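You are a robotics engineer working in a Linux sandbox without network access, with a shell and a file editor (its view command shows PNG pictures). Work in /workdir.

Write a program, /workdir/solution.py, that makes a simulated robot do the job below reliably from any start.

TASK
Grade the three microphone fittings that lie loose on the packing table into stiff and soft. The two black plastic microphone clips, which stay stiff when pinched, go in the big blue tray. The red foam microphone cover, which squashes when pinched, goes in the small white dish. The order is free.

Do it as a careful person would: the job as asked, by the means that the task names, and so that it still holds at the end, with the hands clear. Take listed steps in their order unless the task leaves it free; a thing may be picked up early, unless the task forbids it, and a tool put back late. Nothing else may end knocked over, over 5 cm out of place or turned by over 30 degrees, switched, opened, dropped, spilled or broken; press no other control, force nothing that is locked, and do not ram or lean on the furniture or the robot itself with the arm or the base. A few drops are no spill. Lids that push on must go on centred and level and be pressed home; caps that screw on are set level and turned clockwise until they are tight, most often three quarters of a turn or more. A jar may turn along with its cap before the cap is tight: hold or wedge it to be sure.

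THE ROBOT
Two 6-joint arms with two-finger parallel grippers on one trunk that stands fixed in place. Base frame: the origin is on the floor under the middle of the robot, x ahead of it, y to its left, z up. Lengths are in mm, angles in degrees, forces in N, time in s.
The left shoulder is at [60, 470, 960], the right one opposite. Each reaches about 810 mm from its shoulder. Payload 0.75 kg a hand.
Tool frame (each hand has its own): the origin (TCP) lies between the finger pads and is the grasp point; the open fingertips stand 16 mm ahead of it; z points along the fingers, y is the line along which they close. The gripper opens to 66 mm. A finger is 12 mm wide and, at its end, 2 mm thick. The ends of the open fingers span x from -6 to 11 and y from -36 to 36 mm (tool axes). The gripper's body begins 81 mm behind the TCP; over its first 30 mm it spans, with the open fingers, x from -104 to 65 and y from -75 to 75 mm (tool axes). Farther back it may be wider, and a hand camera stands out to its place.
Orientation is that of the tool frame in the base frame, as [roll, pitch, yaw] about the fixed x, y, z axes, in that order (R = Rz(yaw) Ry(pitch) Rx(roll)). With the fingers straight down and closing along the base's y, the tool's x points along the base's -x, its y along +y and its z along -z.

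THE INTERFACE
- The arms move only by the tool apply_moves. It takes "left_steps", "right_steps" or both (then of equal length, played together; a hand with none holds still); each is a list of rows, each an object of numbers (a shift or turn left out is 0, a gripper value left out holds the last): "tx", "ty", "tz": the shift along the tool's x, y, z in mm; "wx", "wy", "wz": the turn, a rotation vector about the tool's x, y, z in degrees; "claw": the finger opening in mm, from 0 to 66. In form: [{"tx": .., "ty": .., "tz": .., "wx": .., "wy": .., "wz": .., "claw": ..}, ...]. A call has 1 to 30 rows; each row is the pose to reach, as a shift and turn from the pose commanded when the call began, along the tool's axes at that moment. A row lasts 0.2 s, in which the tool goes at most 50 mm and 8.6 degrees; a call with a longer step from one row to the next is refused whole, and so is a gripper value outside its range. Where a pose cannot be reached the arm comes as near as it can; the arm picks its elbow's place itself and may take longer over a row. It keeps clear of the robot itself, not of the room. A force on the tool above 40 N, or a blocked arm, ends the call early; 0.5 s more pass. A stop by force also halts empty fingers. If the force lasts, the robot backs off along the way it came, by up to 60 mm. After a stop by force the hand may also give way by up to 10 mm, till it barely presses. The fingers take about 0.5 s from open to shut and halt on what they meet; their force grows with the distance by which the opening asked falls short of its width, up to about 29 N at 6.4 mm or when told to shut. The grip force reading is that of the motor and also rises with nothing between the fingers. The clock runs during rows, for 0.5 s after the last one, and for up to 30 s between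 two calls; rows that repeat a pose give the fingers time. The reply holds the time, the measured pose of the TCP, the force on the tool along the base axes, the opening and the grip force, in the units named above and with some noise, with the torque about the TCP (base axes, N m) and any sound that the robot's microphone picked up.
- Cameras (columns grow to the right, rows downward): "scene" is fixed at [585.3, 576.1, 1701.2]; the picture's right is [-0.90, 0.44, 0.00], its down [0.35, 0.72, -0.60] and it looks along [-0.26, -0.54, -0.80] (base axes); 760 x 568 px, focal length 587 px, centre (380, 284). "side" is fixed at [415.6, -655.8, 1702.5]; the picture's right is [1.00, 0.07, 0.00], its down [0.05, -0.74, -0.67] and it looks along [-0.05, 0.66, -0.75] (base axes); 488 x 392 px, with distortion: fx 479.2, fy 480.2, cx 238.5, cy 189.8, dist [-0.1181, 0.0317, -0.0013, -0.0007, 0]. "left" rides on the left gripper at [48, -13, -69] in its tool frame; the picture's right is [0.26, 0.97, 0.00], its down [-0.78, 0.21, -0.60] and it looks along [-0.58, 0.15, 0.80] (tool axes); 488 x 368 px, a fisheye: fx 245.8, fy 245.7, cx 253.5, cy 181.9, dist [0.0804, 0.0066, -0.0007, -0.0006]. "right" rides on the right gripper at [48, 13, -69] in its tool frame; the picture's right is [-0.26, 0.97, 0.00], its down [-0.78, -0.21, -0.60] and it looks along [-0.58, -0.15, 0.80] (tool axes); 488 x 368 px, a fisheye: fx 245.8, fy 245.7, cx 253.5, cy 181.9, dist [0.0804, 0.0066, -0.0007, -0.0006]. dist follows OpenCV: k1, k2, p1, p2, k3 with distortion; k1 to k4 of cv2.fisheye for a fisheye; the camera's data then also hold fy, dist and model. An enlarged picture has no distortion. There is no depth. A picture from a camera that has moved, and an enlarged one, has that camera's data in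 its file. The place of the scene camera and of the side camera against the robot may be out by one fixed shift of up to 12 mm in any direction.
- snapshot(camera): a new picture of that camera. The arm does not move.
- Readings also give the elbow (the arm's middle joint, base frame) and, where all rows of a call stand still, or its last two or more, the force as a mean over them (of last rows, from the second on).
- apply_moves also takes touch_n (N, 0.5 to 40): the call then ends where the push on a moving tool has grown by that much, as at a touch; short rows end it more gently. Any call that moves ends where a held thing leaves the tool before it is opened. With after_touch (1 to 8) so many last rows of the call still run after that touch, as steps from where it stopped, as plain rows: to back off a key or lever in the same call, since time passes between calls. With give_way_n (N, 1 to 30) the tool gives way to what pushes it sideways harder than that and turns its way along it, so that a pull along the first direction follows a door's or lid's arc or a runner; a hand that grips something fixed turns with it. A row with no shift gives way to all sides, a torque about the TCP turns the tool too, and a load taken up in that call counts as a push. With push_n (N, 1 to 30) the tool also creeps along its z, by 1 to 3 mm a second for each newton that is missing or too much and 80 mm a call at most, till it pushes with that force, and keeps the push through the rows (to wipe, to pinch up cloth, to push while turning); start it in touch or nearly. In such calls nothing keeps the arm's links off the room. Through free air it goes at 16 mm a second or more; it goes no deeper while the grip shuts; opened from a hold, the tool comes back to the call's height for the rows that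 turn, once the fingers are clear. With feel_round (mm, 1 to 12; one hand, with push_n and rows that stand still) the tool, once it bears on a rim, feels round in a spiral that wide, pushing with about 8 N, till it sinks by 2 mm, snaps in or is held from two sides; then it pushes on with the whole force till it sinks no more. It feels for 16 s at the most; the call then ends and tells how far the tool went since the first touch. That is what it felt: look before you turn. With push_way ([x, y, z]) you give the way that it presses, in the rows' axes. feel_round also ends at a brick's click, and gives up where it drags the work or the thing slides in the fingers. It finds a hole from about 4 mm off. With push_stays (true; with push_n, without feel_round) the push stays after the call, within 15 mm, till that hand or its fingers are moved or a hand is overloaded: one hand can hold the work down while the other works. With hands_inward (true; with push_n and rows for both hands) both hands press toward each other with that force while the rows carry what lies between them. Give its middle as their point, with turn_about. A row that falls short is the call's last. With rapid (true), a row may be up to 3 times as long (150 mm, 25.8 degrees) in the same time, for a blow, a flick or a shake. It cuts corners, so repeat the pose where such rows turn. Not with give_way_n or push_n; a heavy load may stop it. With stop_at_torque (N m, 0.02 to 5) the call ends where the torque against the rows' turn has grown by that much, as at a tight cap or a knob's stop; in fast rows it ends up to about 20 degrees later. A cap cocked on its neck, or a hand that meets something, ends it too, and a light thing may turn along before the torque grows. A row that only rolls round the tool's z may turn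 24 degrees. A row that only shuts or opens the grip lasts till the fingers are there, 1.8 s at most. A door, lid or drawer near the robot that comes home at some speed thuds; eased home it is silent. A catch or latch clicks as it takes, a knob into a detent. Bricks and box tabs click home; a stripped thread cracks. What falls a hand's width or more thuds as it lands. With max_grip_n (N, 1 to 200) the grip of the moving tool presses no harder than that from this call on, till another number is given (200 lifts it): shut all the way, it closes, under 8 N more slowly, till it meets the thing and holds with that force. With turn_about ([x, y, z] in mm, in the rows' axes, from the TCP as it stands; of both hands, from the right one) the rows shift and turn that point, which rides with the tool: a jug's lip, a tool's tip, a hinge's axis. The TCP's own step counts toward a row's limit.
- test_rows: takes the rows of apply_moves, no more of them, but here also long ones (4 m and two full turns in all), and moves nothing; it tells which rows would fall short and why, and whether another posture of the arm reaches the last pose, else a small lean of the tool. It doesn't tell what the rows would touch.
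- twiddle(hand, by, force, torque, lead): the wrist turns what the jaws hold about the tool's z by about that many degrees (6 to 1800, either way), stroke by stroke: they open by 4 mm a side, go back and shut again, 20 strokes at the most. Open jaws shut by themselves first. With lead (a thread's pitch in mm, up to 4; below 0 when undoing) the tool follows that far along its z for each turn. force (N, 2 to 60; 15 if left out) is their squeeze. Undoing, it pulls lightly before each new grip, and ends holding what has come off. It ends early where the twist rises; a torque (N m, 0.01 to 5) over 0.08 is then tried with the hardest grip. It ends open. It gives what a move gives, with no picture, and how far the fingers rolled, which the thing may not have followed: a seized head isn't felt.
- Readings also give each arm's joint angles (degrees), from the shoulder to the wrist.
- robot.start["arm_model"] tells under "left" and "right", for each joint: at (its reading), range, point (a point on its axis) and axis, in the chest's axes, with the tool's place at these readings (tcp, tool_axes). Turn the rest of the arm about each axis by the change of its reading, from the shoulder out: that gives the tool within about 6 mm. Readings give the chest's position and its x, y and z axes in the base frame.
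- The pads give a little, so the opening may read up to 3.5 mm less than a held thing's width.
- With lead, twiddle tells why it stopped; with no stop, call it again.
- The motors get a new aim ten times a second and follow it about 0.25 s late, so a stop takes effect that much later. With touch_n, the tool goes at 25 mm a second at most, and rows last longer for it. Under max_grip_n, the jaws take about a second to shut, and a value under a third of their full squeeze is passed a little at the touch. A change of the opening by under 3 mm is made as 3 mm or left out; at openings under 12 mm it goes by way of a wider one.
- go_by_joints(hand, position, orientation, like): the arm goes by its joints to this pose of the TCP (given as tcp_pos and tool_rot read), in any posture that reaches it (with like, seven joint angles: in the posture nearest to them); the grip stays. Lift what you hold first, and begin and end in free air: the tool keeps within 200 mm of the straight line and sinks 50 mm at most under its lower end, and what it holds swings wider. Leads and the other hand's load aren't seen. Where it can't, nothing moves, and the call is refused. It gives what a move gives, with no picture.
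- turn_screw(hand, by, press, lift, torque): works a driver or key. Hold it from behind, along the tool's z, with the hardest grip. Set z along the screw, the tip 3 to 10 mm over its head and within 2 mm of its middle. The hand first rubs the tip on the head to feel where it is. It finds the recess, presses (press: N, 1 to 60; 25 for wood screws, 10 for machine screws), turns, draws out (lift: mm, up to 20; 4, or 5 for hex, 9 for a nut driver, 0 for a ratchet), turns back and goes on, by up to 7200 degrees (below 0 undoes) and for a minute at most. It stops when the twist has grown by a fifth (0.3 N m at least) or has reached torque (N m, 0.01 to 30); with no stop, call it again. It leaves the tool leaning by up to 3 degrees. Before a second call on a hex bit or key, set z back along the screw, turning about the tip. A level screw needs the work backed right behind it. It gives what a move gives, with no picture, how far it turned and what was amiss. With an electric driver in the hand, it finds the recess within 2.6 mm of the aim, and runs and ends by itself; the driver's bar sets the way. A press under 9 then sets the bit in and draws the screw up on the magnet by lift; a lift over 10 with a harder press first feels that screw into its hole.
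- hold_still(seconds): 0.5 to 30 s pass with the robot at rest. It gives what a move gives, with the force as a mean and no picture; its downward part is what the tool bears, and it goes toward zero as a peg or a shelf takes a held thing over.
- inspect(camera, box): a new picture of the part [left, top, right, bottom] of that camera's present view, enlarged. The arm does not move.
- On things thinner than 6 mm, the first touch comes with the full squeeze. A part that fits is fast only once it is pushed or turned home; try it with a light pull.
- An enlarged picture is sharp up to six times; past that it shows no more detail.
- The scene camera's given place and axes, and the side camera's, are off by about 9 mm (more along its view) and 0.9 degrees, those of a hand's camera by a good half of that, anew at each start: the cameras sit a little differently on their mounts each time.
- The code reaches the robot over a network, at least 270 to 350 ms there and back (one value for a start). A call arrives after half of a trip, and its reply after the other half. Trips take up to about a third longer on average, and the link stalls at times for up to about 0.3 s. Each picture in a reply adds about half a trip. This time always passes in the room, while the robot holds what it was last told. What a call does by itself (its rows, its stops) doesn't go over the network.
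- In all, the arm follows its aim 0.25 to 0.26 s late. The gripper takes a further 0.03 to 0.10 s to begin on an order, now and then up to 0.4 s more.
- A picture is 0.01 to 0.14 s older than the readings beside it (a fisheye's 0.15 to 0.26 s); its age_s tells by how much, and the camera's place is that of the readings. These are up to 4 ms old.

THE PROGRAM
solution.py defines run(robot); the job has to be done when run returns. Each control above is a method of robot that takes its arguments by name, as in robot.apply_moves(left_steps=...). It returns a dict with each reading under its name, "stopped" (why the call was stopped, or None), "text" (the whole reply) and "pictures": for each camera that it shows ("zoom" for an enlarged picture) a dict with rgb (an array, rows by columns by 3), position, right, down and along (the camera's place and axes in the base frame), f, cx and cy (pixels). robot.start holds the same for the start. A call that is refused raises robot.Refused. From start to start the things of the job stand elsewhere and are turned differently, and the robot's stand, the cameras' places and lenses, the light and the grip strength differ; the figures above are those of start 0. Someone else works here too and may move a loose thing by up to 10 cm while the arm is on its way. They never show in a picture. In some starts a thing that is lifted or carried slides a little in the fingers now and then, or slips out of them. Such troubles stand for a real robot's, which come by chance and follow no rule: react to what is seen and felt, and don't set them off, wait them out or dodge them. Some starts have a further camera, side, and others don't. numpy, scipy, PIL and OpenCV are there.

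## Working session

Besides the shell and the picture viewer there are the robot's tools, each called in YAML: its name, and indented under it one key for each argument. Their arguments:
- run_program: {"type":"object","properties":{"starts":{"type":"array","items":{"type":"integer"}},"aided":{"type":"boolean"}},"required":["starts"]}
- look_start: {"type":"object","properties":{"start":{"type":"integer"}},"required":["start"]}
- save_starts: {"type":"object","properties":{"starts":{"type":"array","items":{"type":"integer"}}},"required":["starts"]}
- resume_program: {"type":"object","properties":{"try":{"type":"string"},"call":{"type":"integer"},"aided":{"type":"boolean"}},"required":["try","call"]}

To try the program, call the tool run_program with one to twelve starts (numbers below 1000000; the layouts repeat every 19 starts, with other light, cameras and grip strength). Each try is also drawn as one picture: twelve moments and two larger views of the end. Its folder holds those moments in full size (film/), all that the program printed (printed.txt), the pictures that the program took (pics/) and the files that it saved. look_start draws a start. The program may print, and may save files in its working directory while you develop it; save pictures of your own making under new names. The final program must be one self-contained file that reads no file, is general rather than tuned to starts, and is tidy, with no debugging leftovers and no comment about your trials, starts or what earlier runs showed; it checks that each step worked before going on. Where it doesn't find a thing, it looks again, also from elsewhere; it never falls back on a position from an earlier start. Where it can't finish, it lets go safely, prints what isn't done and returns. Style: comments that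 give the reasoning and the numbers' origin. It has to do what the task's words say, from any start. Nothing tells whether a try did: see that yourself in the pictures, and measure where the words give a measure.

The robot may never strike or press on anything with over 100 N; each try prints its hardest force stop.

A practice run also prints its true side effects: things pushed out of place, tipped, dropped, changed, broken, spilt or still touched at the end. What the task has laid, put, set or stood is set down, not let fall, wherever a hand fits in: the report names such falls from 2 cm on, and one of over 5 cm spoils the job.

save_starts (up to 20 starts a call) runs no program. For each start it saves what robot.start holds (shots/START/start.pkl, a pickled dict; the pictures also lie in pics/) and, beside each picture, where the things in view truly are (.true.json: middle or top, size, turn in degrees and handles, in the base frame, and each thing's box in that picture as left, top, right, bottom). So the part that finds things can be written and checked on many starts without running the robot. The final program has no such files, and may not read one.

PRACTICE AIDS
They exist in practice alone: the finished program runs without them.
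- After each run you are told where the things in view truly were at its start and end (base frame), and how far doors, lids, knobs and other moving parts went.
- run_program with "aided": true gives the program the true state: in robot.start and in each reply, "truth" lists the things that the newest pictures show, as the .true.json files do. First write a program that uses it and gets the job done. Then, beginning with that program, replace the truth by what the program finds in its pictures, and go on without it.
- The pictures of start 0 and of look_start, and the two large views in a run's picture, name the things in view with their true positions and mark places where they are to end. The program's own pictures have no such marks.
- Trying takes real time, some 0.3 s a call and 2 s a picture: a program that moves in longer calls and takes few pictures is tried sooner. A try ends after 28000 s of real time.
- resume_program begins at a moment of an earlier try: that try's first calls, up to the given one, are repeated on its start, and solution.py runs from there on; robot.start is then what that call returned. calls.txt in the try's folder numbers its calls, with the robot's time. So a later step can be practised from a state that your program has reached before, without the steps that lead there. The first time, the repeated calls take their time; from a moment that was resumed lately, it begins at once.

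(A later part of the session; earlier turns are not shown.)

View /tmp/a.png

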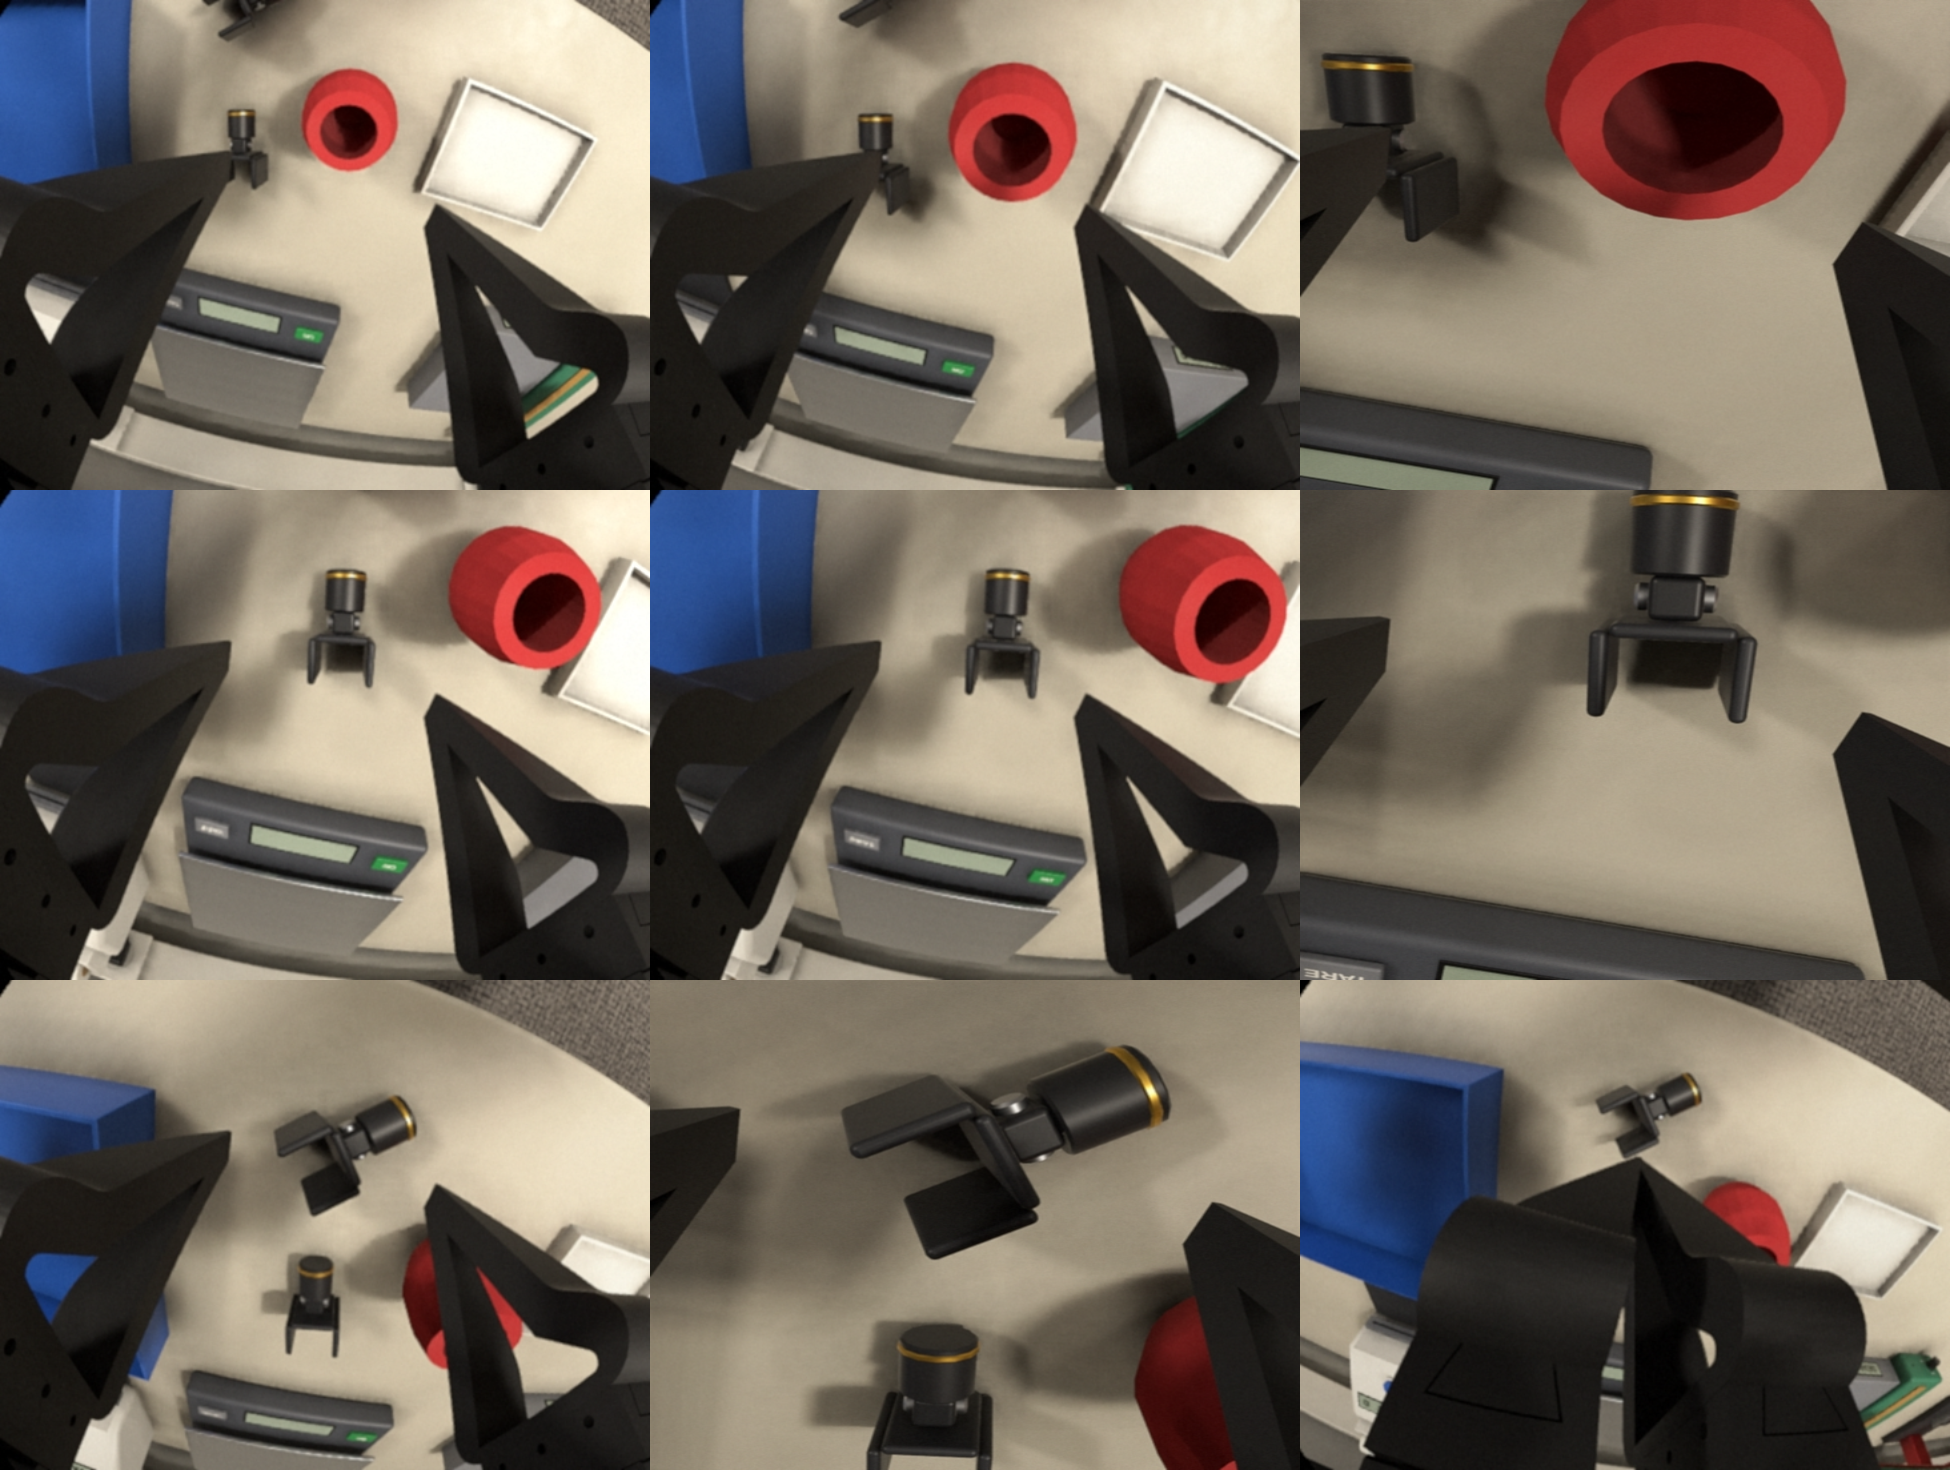

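View /workdir/runs/002_start0/film.png

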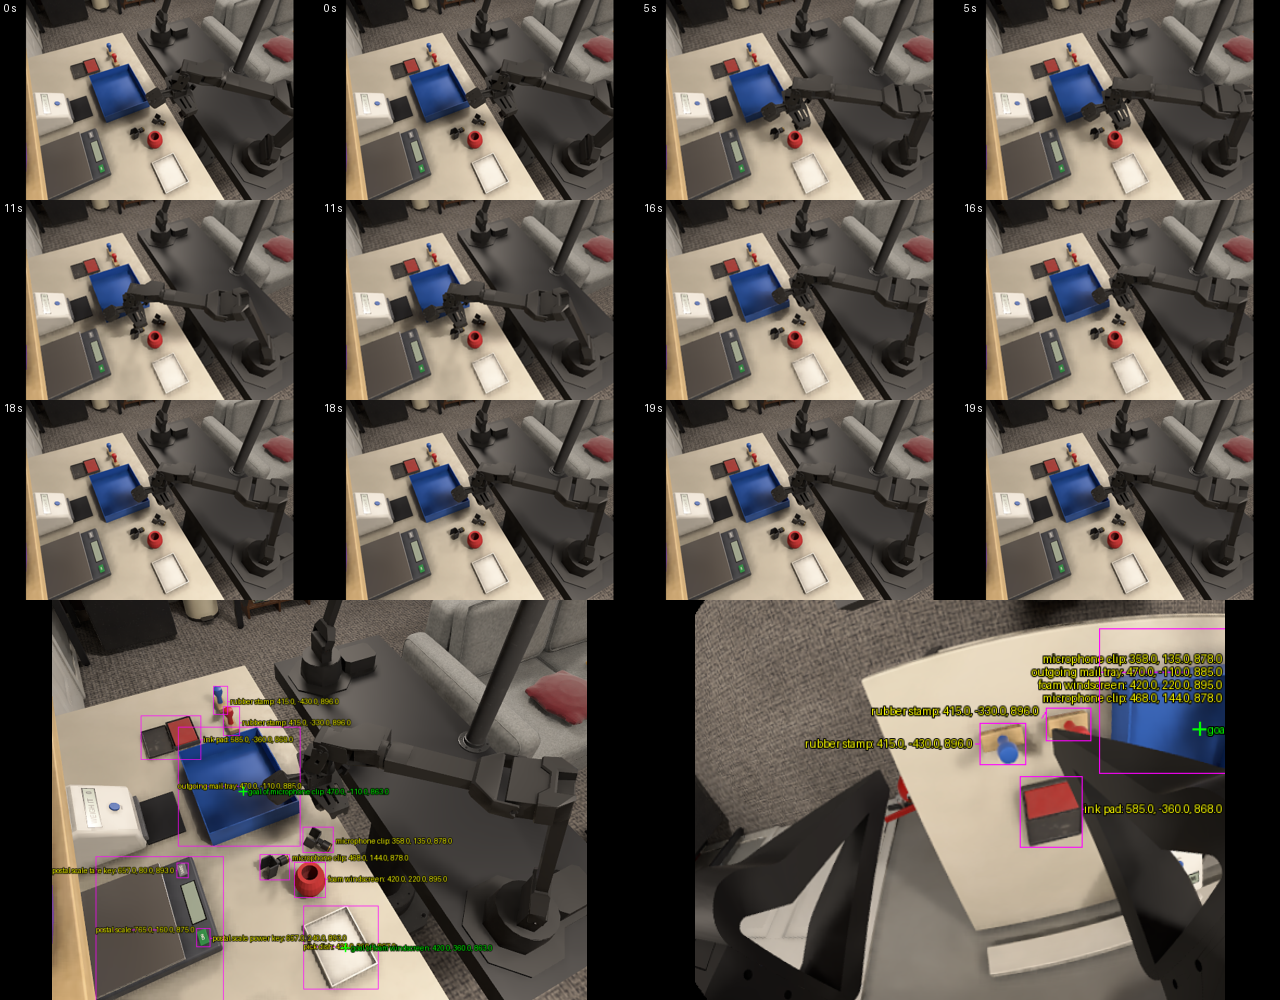

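```bash
cd /workdir; python3 -c "
import pickle,numpy as np,cv2
ims=[]
for i in range(12):
    s=pickle.load(open(f'shots/{i}/start.pkl','rb'))
    p=s['pictures']['left']
    print(i,p['f'],p['fy'],p['cx'],p['cy'],p['dist'],p['rgb'].shape, s['pictures']['scene']['rgb'].shape, s['pictures']['scene'].get('dist'), s['pictures']['side'].get('dist'), s['pictures']['side']['position'])
    from scipy.spatial.transform import Rotation as Rot
    R=Rot.from_euler('xyz',s['left_tool_rot'],degrees=True).as_matrix()
    print('    ',np.round(R.T@(p['position']-s['left_tcp_pos']),1),np.round(R.T@p['along'],3))
    im=p['rgb'][:,:,::-1].copy(); cv2.putText(im,str(i),(10,30),0,1,(0,255,255),2)
    for q in [(172,113),(328,153)]: cv2.drawMarker(im,q,(0,255,0),0,10)
    ims.append(im)
cv2.imwrite('/tmp/a.png',np.vstack([np.hstack(ims[k:k+4]) for k in (0,4,8)]))
"
```

```text
0 245.8 245.7 253.5 181.9 [ 0.0804  0.0066 -0.0007 -0.0006] (368, 488, 3) (568, 760, 3) None [-0.1181  0.0317 -0.0013 -0.0007  0.    ] [ 415.6 -655.8 1702.5]
     [ 47.  -12.  -68.4] [-0.577  0.153  0.802]
1 245.8 245.7 253.5 181.9 [ 0.0804  0.0066 -0.0007 -0.0006] (368, 488, 3) (568, 760, 3) None [-0.1181  0.0317 -0.0013 -0.0007  0.    ] [-104.1  277.1 1787. ]
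     [ 47.9 -11.6 -68.6] [-0.576  0.152  0.803]
2 245.8 245.7 253.5 181.9 [ 0.0804  0.0066 -0.0007 -0.0006] (368, 488, 3) (568, 760, 3) None [-0.1181  0.0317 -0.0013 -0.0007  0.    ] [ 355.4 1028.5 1804.5]
     [ 46.  -13.2 -66.5] [-0.579  0.155  0.801]
3 245.8 245.7 253.5 181.9 [ 0.0804  0.0066 -0.0007 -0.0006] (368, 488, 3) (568, 760, 3) None [-0.1181  0.0317 -0.0013 -0.0007  0.    ] [ 562.6 -603.2 1521.5]
     [ 47.1 -12.  -68.4] [-0.577  0.154  0.802]
4 245.8 245.7 253.5 181.9 [ 0.0804  0.0066 -0.0007 -0.0006] (368, 488, 3) (568, 760, 3) None [-0.1181  0.0317 -0.0013 -0.0007  0.    ] [ 525.1 -635.8 1551.3]
     [ 47.7 -14.2 -68.1] [-0.576  0.152  0.803]
5 245.8 245.7 253.5 181.9 [ 0.0804  0.0066 -0.0007 -0.0006] (368, 488, 3) (568, 760, 3) None [-0.1181  0.0317 -0.0013 -0.0007  0.    ] [ 595.  1174.  2163.9]
     [ 47.  -13.5 -68.4] [-0.575  0.152  0.804]
6 245.8 245.7 253.5 181.9 [ 0.0804  0.0066 -0.0007 -0.0006] (368, 488, 3) (568, 760, 3) None [-0.1181  0.0317 -0.0013 -0.0007  0.    ] [ 635.   734.  1572.8]
     [ 47.1 -13.4 -68.9] [-0.576  0.154  0.803]
7 245.8 245.7 253.5 181.9 [ 0.0804  0.0066 -0.0007 -0.0006] (368, 488, 3) (568, 760, 3) None [-0.1181  0.0317 -0.0013 -0.0007  0.    ] [ 563.6  895.4 1888.3]
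     [ 46.6 -12.3 -68.4] [-0.576  0.153  0.803]
8 245.8 245.7 253.5 181.9 [ 0.0804  0.0066 -0.0007 -0.0006] (368, 488, 3) (568, 760, 3) None [-0.1181  0.0317 -0.0013 -0.0007  0.    ] [ 677.3 -582.  1709.7]
     [ 47.8 -13.6 -68.4] [-0.577  0.152  0.803]
9 245.8 245.7 253.5 181.9 [ 0.0804  0.0066 -0.0007 -0.0006] (368, 488, 3) (568, 760, 3) None [-0.1181  0.0317 -0.0013 -0.0007  0.    ] [ 481.9  674.  1608.8]
     [ 48.8 -11.8 -68.4] [-0.577  0.152  0.802]
10 245.8 245.7 253.5 181.9 [ 0.0804  0.0066 -0.0007 -0.0006] (368, 488, 3) (568, 760, 3) None [-0.1181  0.0317 -0.0013 -0.0007  0.    ] [ 375.1 -916.  1780. ]
     [ 47.2 -11.7 -68.2] [-0.578  0.152  0.802]
11 245.8 245.7 253.5 181.9 [ 0.0804  0.0066 -0.0007 -0.0006] (368, 488, 3) (568, 760, 3) None [-0.1181  0.0317 -0.0013 -0.0007  0.    ] [ 504.9  704.4 1584.4]
     [ 47.3 -13.5 -68.2] [-0.577  0.155  0.802]
```

View /tmp/a.png

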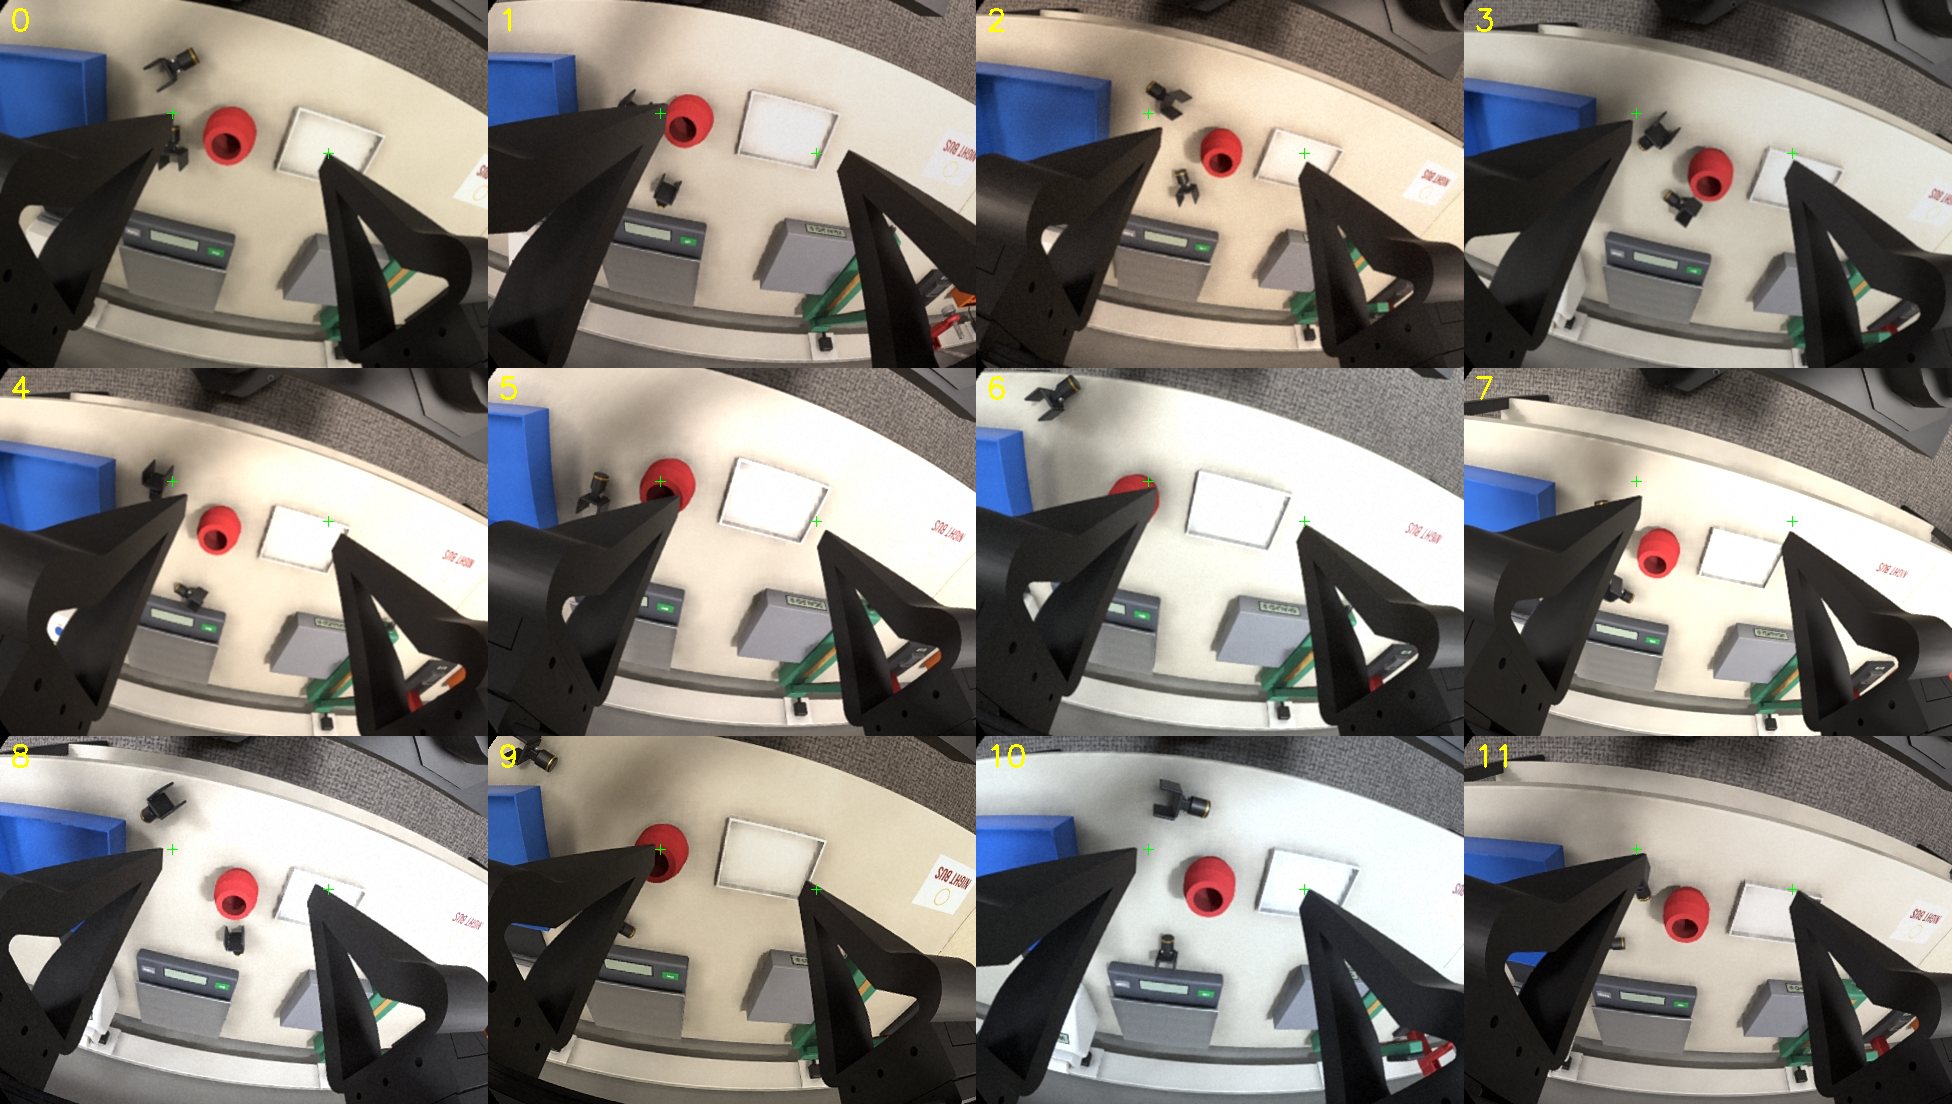

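```bash
cd /workdir; cat > solution.py <<'E'
import numpy as np, pickle
from scipy.spatial.transform import Rotation as Rot
LOG=[]
def pose(r,h='left'):
    return np.array(r[h+'_tcp_pos']), Rot.from_euler('xyz',r[h+'_tool_rot'],degrees=True).as_matrix()
class Arm:
    def __init__(s,robot,h='left'):
        s.robot=robot; s.h=h; s.r=robot.start; s.p,s.R=pose(s.r,h)
    def move(s,p,R,claw=None,v=30,tag='',**kw):
        d=s.R.T@(np.array(p,float)-s.p); w=Rot.from_matrix(s.R.T@R).as_rotvec(degrees=True)
        n=int(min(30,max(1,np.ceil(np.linalg.norm(d)/v),np.ceil(np.linalg.norm(w)/7))))
        rows=[]
        for i in range(1,n+1):
            row=dict(zip(['tx','ty','tz','wx','wy','wz'],map(float,np.r_[d,w]*i/n)))
            if claw is not None: row['claw']=claw
            rows.append(row)
        r=s.r=s.robot.apply_moves(**{s.h+'_steps':rows},**kw)
        s.p,s.R=np.array(p,float),R
        pm,Rm=pose(r,s.h)
        print(tag,'cmd',np.round(p,1),'err',np.round(pm-s.p,1),np.round(Rot.from_matrix(Rm@R.T).as_rotvec(degrees=True),1),r[s.h+'_wrist_force'],r[s.h+'_finger_gap'],r['stopped'])
        LOG.append(('move',tag,s.p,s.R,r))
        return r
    def snap(s,tag='',cam='left'):
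        z=s.robot.snapshot(camera=cam); LOG.append(('snap',tag,s.p,s.R,z,s.r)); return z
def proj(c,P):
    d=np.array(P)-c['position']; x,y,z=d@c['right'],d@c['down'],d@c['along']
    return c['cx']+c['f']*x/z,c['cy']+c['f']*y/z
def tool(az,lean,spin):
    return Rot.from_euler('z',az,degrees=True).as_matrix()@Rot.from_euler('y',-lean,degrees=True).as_matrix()@Rot.from_euler('z',spin-az,degrees=True).as_matrix()@np.diag([-1.,1,-1])
def run(robot):
    a=Arm(robot); p0,R0=a.p.copy(),a.R.copy()
    D=tool(0,0,0)
    a.move((420,230,1100),D)
    z=a.snap('first'); print(z['text'], z.keys())
    for c in (66,50,35,20,8,0,66):
        a.move(a.p,D,claw=c); a.move(a.p,D,claw=c); a.snap('open%d'%c)
    for p,R in [((420,220,1000),D),((420,220,980),tool(0,0,45)),((420,220,980),tool(0,0,-45)),((420,220,980),tool(0,0,-110)),((420,220,980),tool(0,0,-170)),((420,220,980),tool(0,0,-60)),((420,220,980),tool(0,0,60)),((400,150,980),D),((400,150,1050),D),((350,100,980),D),((480,120,980),tool(-40,20,-40)),((540,80,980),tool(-40,30,-40)),((480,-40,980),tool(-50,35,-50)),((420,0,1000),tool(-50,15,-50)),((420,330,980),D),((420,330,1040),tool(0,20,0))]:
        a.move(p,R); a.move(p,R); a.snap('pose')
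    a.move(p0,R0); a.move(p0,R0)
    sc=robot.start['pictures']['scene']
    P=np.array([480,150,1120.]); ray=P-sc['position']; ray/=np.linalg.norm(ray)
    z=np.cross([0,0,1],ray); z/=np.linalg.norm(z); z*=np.sign(z[0])
    for k in range(3):
        x=[ray,np.cross(ray,z),-ray][k]
        R=np.c_[x,np.cross(z,x),z]
        a.move(P,R); a.move(P,R)
        u,v=proj(sc,P-z*90)
        zz=robot.inspect(camera='scene',box=[int(u-130),int(v-110),int(u+130),int(v+110)]); LOG.append(('zoom','grip',a.p,a.R,zz,a.r))
    print(robot.test_rows(left_steps=[dict(tz=100),dict(tz=200),dict(tz=400)]))
    pickle.dump(LOG,open('log.pkl','wb'))
E
```

```text
(no output)
```

run_program:
  starts: [0]
  aided: true

```text
start 0: the program ran to its end; ended at 102 s after 83 calls; force stops 0; side effects: none; picture: runs/003_start0/film.png
truly, at the start (base frame, mm): microphone clip middle [358.0, 135.0, 878.0], turned 39.0 degrees; outgoing mail tray top [470.0, -110.0, 863.0], turned 90.0 degrees; microphone clip middle [468.0, 144.0, 878.0], turned 103.0 degrees; foam windscreen middle [420.0, 220.0, 895.0]; pick dish top [420.0, 360.0, 863.0], turned 90.0 degrees; pick dish middle [420.0, 360.0, 867.0], turned 90.0 degrees; rubber stamp middle [415.0, -430.0, 896.0], turned -90.0 degrees; rubber stamp middle [415.0, -330.0, 896.0], turned -90.0 degrees; postal scale power key middle [657.0, 240.0, 893.0], slid to -0.0 (shut 0.0, open 3.0); ink pad middle [585.0, -360.0, 868.0], turned -90.0 degrees; postal scale tare key middle [657.0, 80.0, 893.0], slid to -0.0 (shut 0.0, open 3.0); outgoing mail tray middle [470.0, -110.0, 885.0], turned 90.0 degrees
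truly, at the end (base frame, mm): microphone clip middle [358.0, 135.0, 878.0], turned 39.0 degrees; outgoing mail tray top [470.0, -110.0, 863.0], turned 90.0 degrees; microphone clip middle [468.0, 144.0, 878.0], turned 103.0 degrees; foam windscreen middle [420.0, 220.0, 895.0]; pick dish top [420.0, 360.0, 863.0], turned 90.0 degrees; postal scale tare key middle [657.0, 80.0, 893.0], slid to -0.0 (shut 0.0, open 3.0); rubber stamp middle [415.0, -430.0, 896.0], turned -90.0 degrees; postal scale power key middle [657.0, 240.0, 893.0], slid to -0.0 (shut 0.0, open 3.0); rubber stamp middle [415.0, -330.0, 896.0], turned -90.0 degrees; pick dish middle [420.0, 360.0, 867.0], turned 90.0 degrees; outgoing mail tray middle [470.0, -110.0, 885.0], turned 90.0 degrees; postal scale middle [765.0, 160.0, 875.0], turned -90.0 degrees; scale pan middle [795.0, 160.0, 904.0], slid to 0.6 (shut 0.0, open 10.0); postage print key middle [747.0, -100.0, 952.0], slid to -0.0 (shut 0.0, open 3.0); ink pad middle [585.0, -360.0, 868.0], turned -90.0 degrees
truly, parts that move: postal scale power key slides from 0 (shut) to 3 (open) mm: -0 at the start, -0 to -0 on the way, -0 at the end; postal scale tare key slides from 0 (shut) to 3 (open) mm: -0 at the start, -0 to -0 on the way, -0 at the end; scale pan slides from 0 (shut) to 10 (open) mm: 0.6 at the start, 0.6 to 0.6 on the way, 0.6 at the end; sealer timer knob turns from 0 (shut) to 270 (open) degrees: 0 at the start, 0 to 0 on the way, 0 at the end; postage print key slides from 0 (shut) to 3 (open) mm: -0 at the start, -0 to -0 on the way, -0 at the end; sealer arm turns from 0 (shut) to 22 (open) degrees: -0 at the start, -0 to -0 on the way, -0 at the end
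tretched; short by 143.0 mm and 0.0 degrees; no clear posture reaches the last pose from here)', 'left hand would fall short': 'row 3 (row 3: the arm is stretched; short by 143.0 mm and 0.0 degrees; no clear posture reaches the last pose from here)', 'truth': [{'name': 'microphone clip', 'centre': [358.0, 135.0, 878.0], 'size': [34.0, 60.0, 40.0], 'yaw': 39.0, 'tilt': 15, 'foot_top_z': [851.0, 905.0]}, {'name': 'outgoing mail tray', 'top': [470.0, -110.0, 863.0], 'size': [270.0, 210.0], 'yaw': 90.0}, {'name': 'microphone clip', 'centre': [468.0, 144.0, 878.0], 'size': [34.0, 60.0, 40.0], 'yaw': 103.0, 'tilt': 15, 'foot_top_z': [851.0, 905.0]}, {'name': 'foam windscreen', 'centre': [420.0, 220.0, 895.0], 'corners': [[392.0, 204.0, 891.0], [436.0, 192.0, 891.0], [448.0, 236.0, 891.0], [404.0, 248.0, 891.0]], 'top_z': 930.0}, {'name': 'pick dish', 'top': [420.0, 360.0, 863.0], 'size': [120.0, 90.0], 'yaw': 90.0}, {'name': 'postal scale tare key', 'centre': [657.0, 80.0, 893.0], 'handles': [[657.0, 80.0, 895.0]], 'moves': 'slides', 'axis': [0.0, 0.0, -1.0], 'now': -0.0, 'shut_open': [0.0, 3.0]}, {'name': 'rubber stamp', 'centre': [415.0, -430.0, 896.0], 'size': [62.0, 28.0, 72.0], 'yaw': -90.0, 'tilt': 0, 'foot_top_z': [860.0, 932.0]}, {'name': 'postal scale power key', 'centre': [657.0, 240.0, 893.0], 'handles': [[657.0, 240.0, 895.0]], 'moves': 'slides', 'axis': [0.0, 0.0, -1.0], 'now': -0.0, 'shut_open': [0.0, 3.0]}, {'name': 'rubber stamp', 'centre': [415.0, -330.0, 896.0], 'size': [62.0, 28.0, 72.0], 'yaw': -90.0, 'tilt': 0, 'foot_top_z': [860.0, 932.0]}, {'name': 'pick dish', 'centre': [420.0, 360.0, 867.0], 'size': [130.0, 100.0, 14.0], 'yaw': 90.0, 'tilt': 0, 'foot_top_z': [860.0, 874.0]}, {'name': 'outgoing mail tray', 'centre': [470.0, -110.0, 885.0], 'size': [280.0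, 220.0, 50.0], 'yaw': 90.0, 'tilt': 0, 'foot_top_z': [860.0, 910.0]}, {'name': 'postal scale', 'centre': [765.0, 160.0, 875.0], 'size': [220.0, 270.0, 30.0], 'yaw': -90.0, 'tilt': 0, 'foot_top_z': [860.0, 890.0]}, {'name': 'scale pan', 'centre': [795.0, 160.0, 904.0], 'moves': 'slides', 'axis': [0.0, 0.0, -1.0], 'now': 0.6, 'shut_open': [0.0, 10.0]}, {'name': 'postage print key', 'centre': [747.0, -100.0, 952.0], 'handles': [[745.0, -100.0, 954.0]], 'moves': 'slides', 'axis': [0.51, 0.0, -0.86], 'now': -0.0, 'shut_open': [0.0, 3.0]}, {'name': 'ink pad', 'centre': [585.0, -360.0, 868.0], 'size': [110.0, 144.0, 16.0], 'yaw': -90.0, 'tilt': 0, 'foot_top_z': [860.0, 876.0]}], 'pictures': {}}
```

```bash
cd /workdir/runs/003_start0; cut -c1-420 printed.txt; cd pics; python3 -c "
import cv2,glob,numpy as np
fs=sorted(glob.glob('*zoom*.png'))
ims=[cv2.imread(f) for f in fs]
ims=[(255*(i/255.)**0.55).astype('uint8') for i in ims]
cv2.imwrite('/tmp/a.png',np.hstack(ims))
"
```

```text
 cmd [ 420  230 1100] err [-2.8 -0.6  2.1] [-0.2  0.  -0.1] [-15.5, 9.7, -11.6] 66.0 None
taken dict_keys(['stopped', 'text', 'taken', 'truth', 'pictures'])
 cmd [ 420.  230. 1100.] err [-1.6 -0.3  2.7] [-0.2 -0.1 -0.1] [-14.4, 9.0, -11.3] 66.0 None
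 cmd [ 420.  230. 1100.] err [-1.5 -0.3  2.8] [-0.2 -0.1 -0. ] [-15.3, 8.8, -9.2] 66.0 None
 cmd [ 420.  230. 1100.] err [-1.2 -0.1  2.9] [-0.2 -0.1 -0. ] [-4.9, 4.0, -2.6] 49.9 None
 cmd [ 420.  230. 1100.] err [-1.1 -0.1  2.9] [-0.2 -0.1 -0. ] [-5.9, 3.0, -1.4] 49.9 None
 cmd [ 420.  230. 1100.] err [-0.7  0.   2.7] [-0.2 -0.2 -0. ] [2.7, -2.7, 5.4] 35.0 None
 cmd [ 420.  230. 1100.] err [-0.6  0.   2.5] [-0.1 -0.2 -0. ] [2.4, -1.1, 4.2] 35.0 None
 cmd [ 420.  230. 1100.] err [-0.5  0.2  2.3] [-0.1 -0.2 -0. ] [2.8, -1.2, 4.9] 20.0 None
 cmd [ 420.  230. 1100.] err [-0.4  0.2  2.1] [-0.1 -0.2 -0. ] [-2.2, 3.6, -0.3] 20.0 None
 cmd [ 420.  230. 1100.] err [-0.9 -0.5  2.1] [-0.3 -0.1 -0. ] [-2.6, 1.0, 0.2] 8.1 None
 cmd [ 420.  230. 1100.] err [-0.8 -0.4  2. ] [-0.3 -0.1 -0. ] [-1.6, -0.3, 0.3] 8.1 None
 cmd [ 420.  230. 1100.] err [-0.6 -0.2  2. ] [-0.2 -0.1 -0. ] [-2.9, 1.2, -1.0] 0.0 None
 cmd [ 420.  230. 1100.] err [-0.6 -0.2  1.9] [-0.2 -0.1 -0. ] [-2.9, 1.9, -1.4] 0.0 None
 cmd [ 420.  230. 1100.] err [0.  0.1 1.9] [-0.1 -0.1  0.1] [-3.6, 1.5, -1.7] 66.0 None
 cmd [ 420.  230. 1100.] err [0.  0.1 1.8] [-0.1 -0.1  0.1] [-3.4, 3.4, -1.3] 66.0 None
 cmd [ 420  220 1000] err [ 1.  -0.6  6.1] [-0.4 -0.6 -0. ] [2.9, -2.0, 6.3] 66.0 None
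 cmd [ 420  220 1000] err [ 0.9 -0.6  4.9] [-0.4 -0.5 -0. ] [3.3, 0.0, 6.9] 66.0 None
 cmd [420 220 980] err [ 1.1 -0.7  6.5] [-0.4 -0.6 -0.4] [2.7, -0.6, 7.0] 66.0 None
 cmd [420 220 980] err [ 1.  -0.7  6.2] [-0.4 -0.6 -0.3] [1.4, -0.3, 4.9] 66.0 None
 cmd [420 220 980] err [ 0.6 -0.7  4.5] [-0.3 -0.4  0.4] [-2.9, 1.1, 2.3] 66.0 None
 cmd [420 220 980] err [ 0.5 -0.6  4.3] [-0.3 -0.4  0.3] [-3.5, 2.7, 2.7] 66.0 None
 cmd [420 220 980] err [ 0.4 -0.6  3.6] [-0.3 -0.3  0.2] [-2.6, 2.3, 2.6] 66.0 None
 cmd [420 220 980] err [ 0.4 -0.6  3.4] [-0.2 -0.3  0.1] [-3.2, 2.2, 2.8] 66.0 None
 cmd [420 220 980] err [ 0.6 -0.7  2.9] [-0.2 -0.3  0.5] [1.8, -1.1, 2.8] 66.0 None
 cmd [420 220 980] err [ 0.5 -0.6  2.6] [-0.2 -0.3  0.4] [1.0, -0.5, 3.1] 66.0 None
 cmd [420 220 980] err [ 0.  -0.2  1.9] [-0.2 -0.1 -0.3] [-3.4, 2.6, 0.3] 66.0 None
 cmd [420 220 980] err [ 0.2 -0.1  1.8] [-0.1 -0.2 -0.1] [-3.4, 3.4, 0.8] 66.0 None
 cmd [420 220 980] err [ 0.3 -0.3  1. ] [-0.2 -0.3 -0.3] [4.7, -1.0, 4.6] 66.0 None
 cmd [420 220 980] err [ 0.4 -0.2  0.9] [-0.2 -0.3 -0.2] [2.2, -0.9, 2.7] 66.0 None
 cmd [400 150 980] err [0.5 2.8 1.7] [ 0.  -0.1  0.4] [-14.1, 13.7, -5.4] 66.0 None
 cmd [400 150 980] err [0.5 2.6 1.8] [ 0.  -0.1  0.3] [-9.5, 11.0, -3.5] 66.0 None
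 cmd [ 400  150 1050] err [ 0.7  1.8 -2.4] [0.3 0.1 0.3] [-12.5, 12.9, -8.7] 66.0 None
 cmd [ 400  150 1050] err [ 0.9  1.5 -1.4] [0.3 0.1 0.3] [-12.2, 12.2, -8.7] 66.0 None
 cmd [350 100 980] err [1.8 1.2 5.7] [-0.2 -0.4 -0.1] [2.7, -2.5, 5.6] 66.0 None
 cmd [350 100 980] err [1.5 0.9 5. ] [-0.1 -0.4 -0. ] [3.0, -1.2, 6.8] 66.0 None
 cmd [480 120 980] err [-3.2  0.   0.5] [ 0.3 -0.1  0.3] [-11.5, 9.1, -1.6] 66.0 None
 cmd [480 120 980] err [-2.4 -0.5  1. ] [-0.1 -0.2  0. ] [-7.3, 5.3, 0.6] 66.0 None
 cmd [540  80 980] err [-5.3  0.6 -0.5] [ 0.5  0.6 -0. ] [-17.4, 13.1, -3.3] 66.0 None
 cmd [540  80 980] err [-3.8 -0.6  0.4] [0.1 0.2 0.1] [-11.3, 8.1, -0.9] 66.0 None
 cmd [480 -40 980] err [2.6 2.7 1. ] [0.3 0.1 0. ] [-10.1, 13.7, -2.0] 66.0 None
 cmd [480 -40 980] err [2.8 2.2 1.2] [ 0.3 -0.1 -0. ] [-3.0, 4.0, 2.1] 66.0 None
 cmd [ 420    0 1000] err [  1.8   1.3 -16. ] [1.5 0.6 0. ] [-3.6, 6.8, -7.4] 66.0 None
 cmd [ 420    0 1000] err [  1.3   1.2 -14.8] [1.5 0.6 0. ] [-7.3, 9.3, -8.4] 66.0 None
 cmd [420 330 980] err [ 2.1 -3.9 -5.6] [-0.1  0.7 -0.3] [14.3, -6.0, 1.0] 66.0 None
 cmd [420 330 980] err [ 1.8 -3.4 -5.4] [-0.1  0.7 -0.1] [13.5, -6.2, -0.5] 66.0 None
 cmd [ 420  330 1040] err [-0.6 -1.7 -5.7] [-0.2  1.3  0.2] [13.7, -5.1, 5.8] 66.0 None
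 cmd [ 420  330 1040] err [-0.6 -1.6 -5.6] [-0.2  1.1  0.2] [12.9, -6.5, 4.8] 66.0 None
 cmd [ 341.   242.5 1097. ] err [0.5 2.4 1.2] [-0.1 -0.7  0. ] [-10.5, 9.6, -10.1] 66.0 None
 cmd [ 341.   242.5 1097. ] err [-0.3  1.3  1.9] [-0.2 -0.5  0. ] [-10.7, 9.1, -10.0] 66.0 None
 cmd [ 480.  150. 1120.] err [-2.3  2.8  4.4] [-0.4  0.4 -0.1] [-2.1, 4.7, 3.0] 66.0 None
 cmd [ 480.  150. 1120.] err [-2.   2.4  4.8] [-0.5 -0.  -0.1] [-0.5, 3.4, 4.8] 66.0 None
 cmd [ 480.  150. 1120.] err [-2.2  1.5  2.8] [ 77.8 -18.7   0. ] [-7.1, 7.6, -1.5] 66.0 None
 cmd [ 480.  150. 1120.] err [-2.1  1.3  3. ] [ 77.8 -18.7   0. ] [-6.1, 6.8, -0.3] 66.0 None
 cmd [ 480.  150. 1120.] err [-1.4  1.9  3.6] [164.2 -39.5  -0.8] [-7.3, 9.7, -3.1] 66.0 None
 cmd [ 480.  150. 1120.] err [-1.4  1.7  3.9] [164.  -39.6  -0.7] [-8.2, 9.1, -1.5] 66.0 None
{'stopped': None, 'text': 'left hand would fall short: row 3 (row 3: the arm is stretched; short by 143.0 mm and 0.0 degrees; no clear posture reaches the last pose from here)', 'left hand would fall short': 'row 3 (row 3: the arm is stretched; short by 143.0 mm and 0.0 degrees; no clear posture reaches the last pose from here)', 'truth': [{'name': 'microphone clip', 'centre': [358.0, 135.0, 878.0], 'size': [34.0, 60
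```

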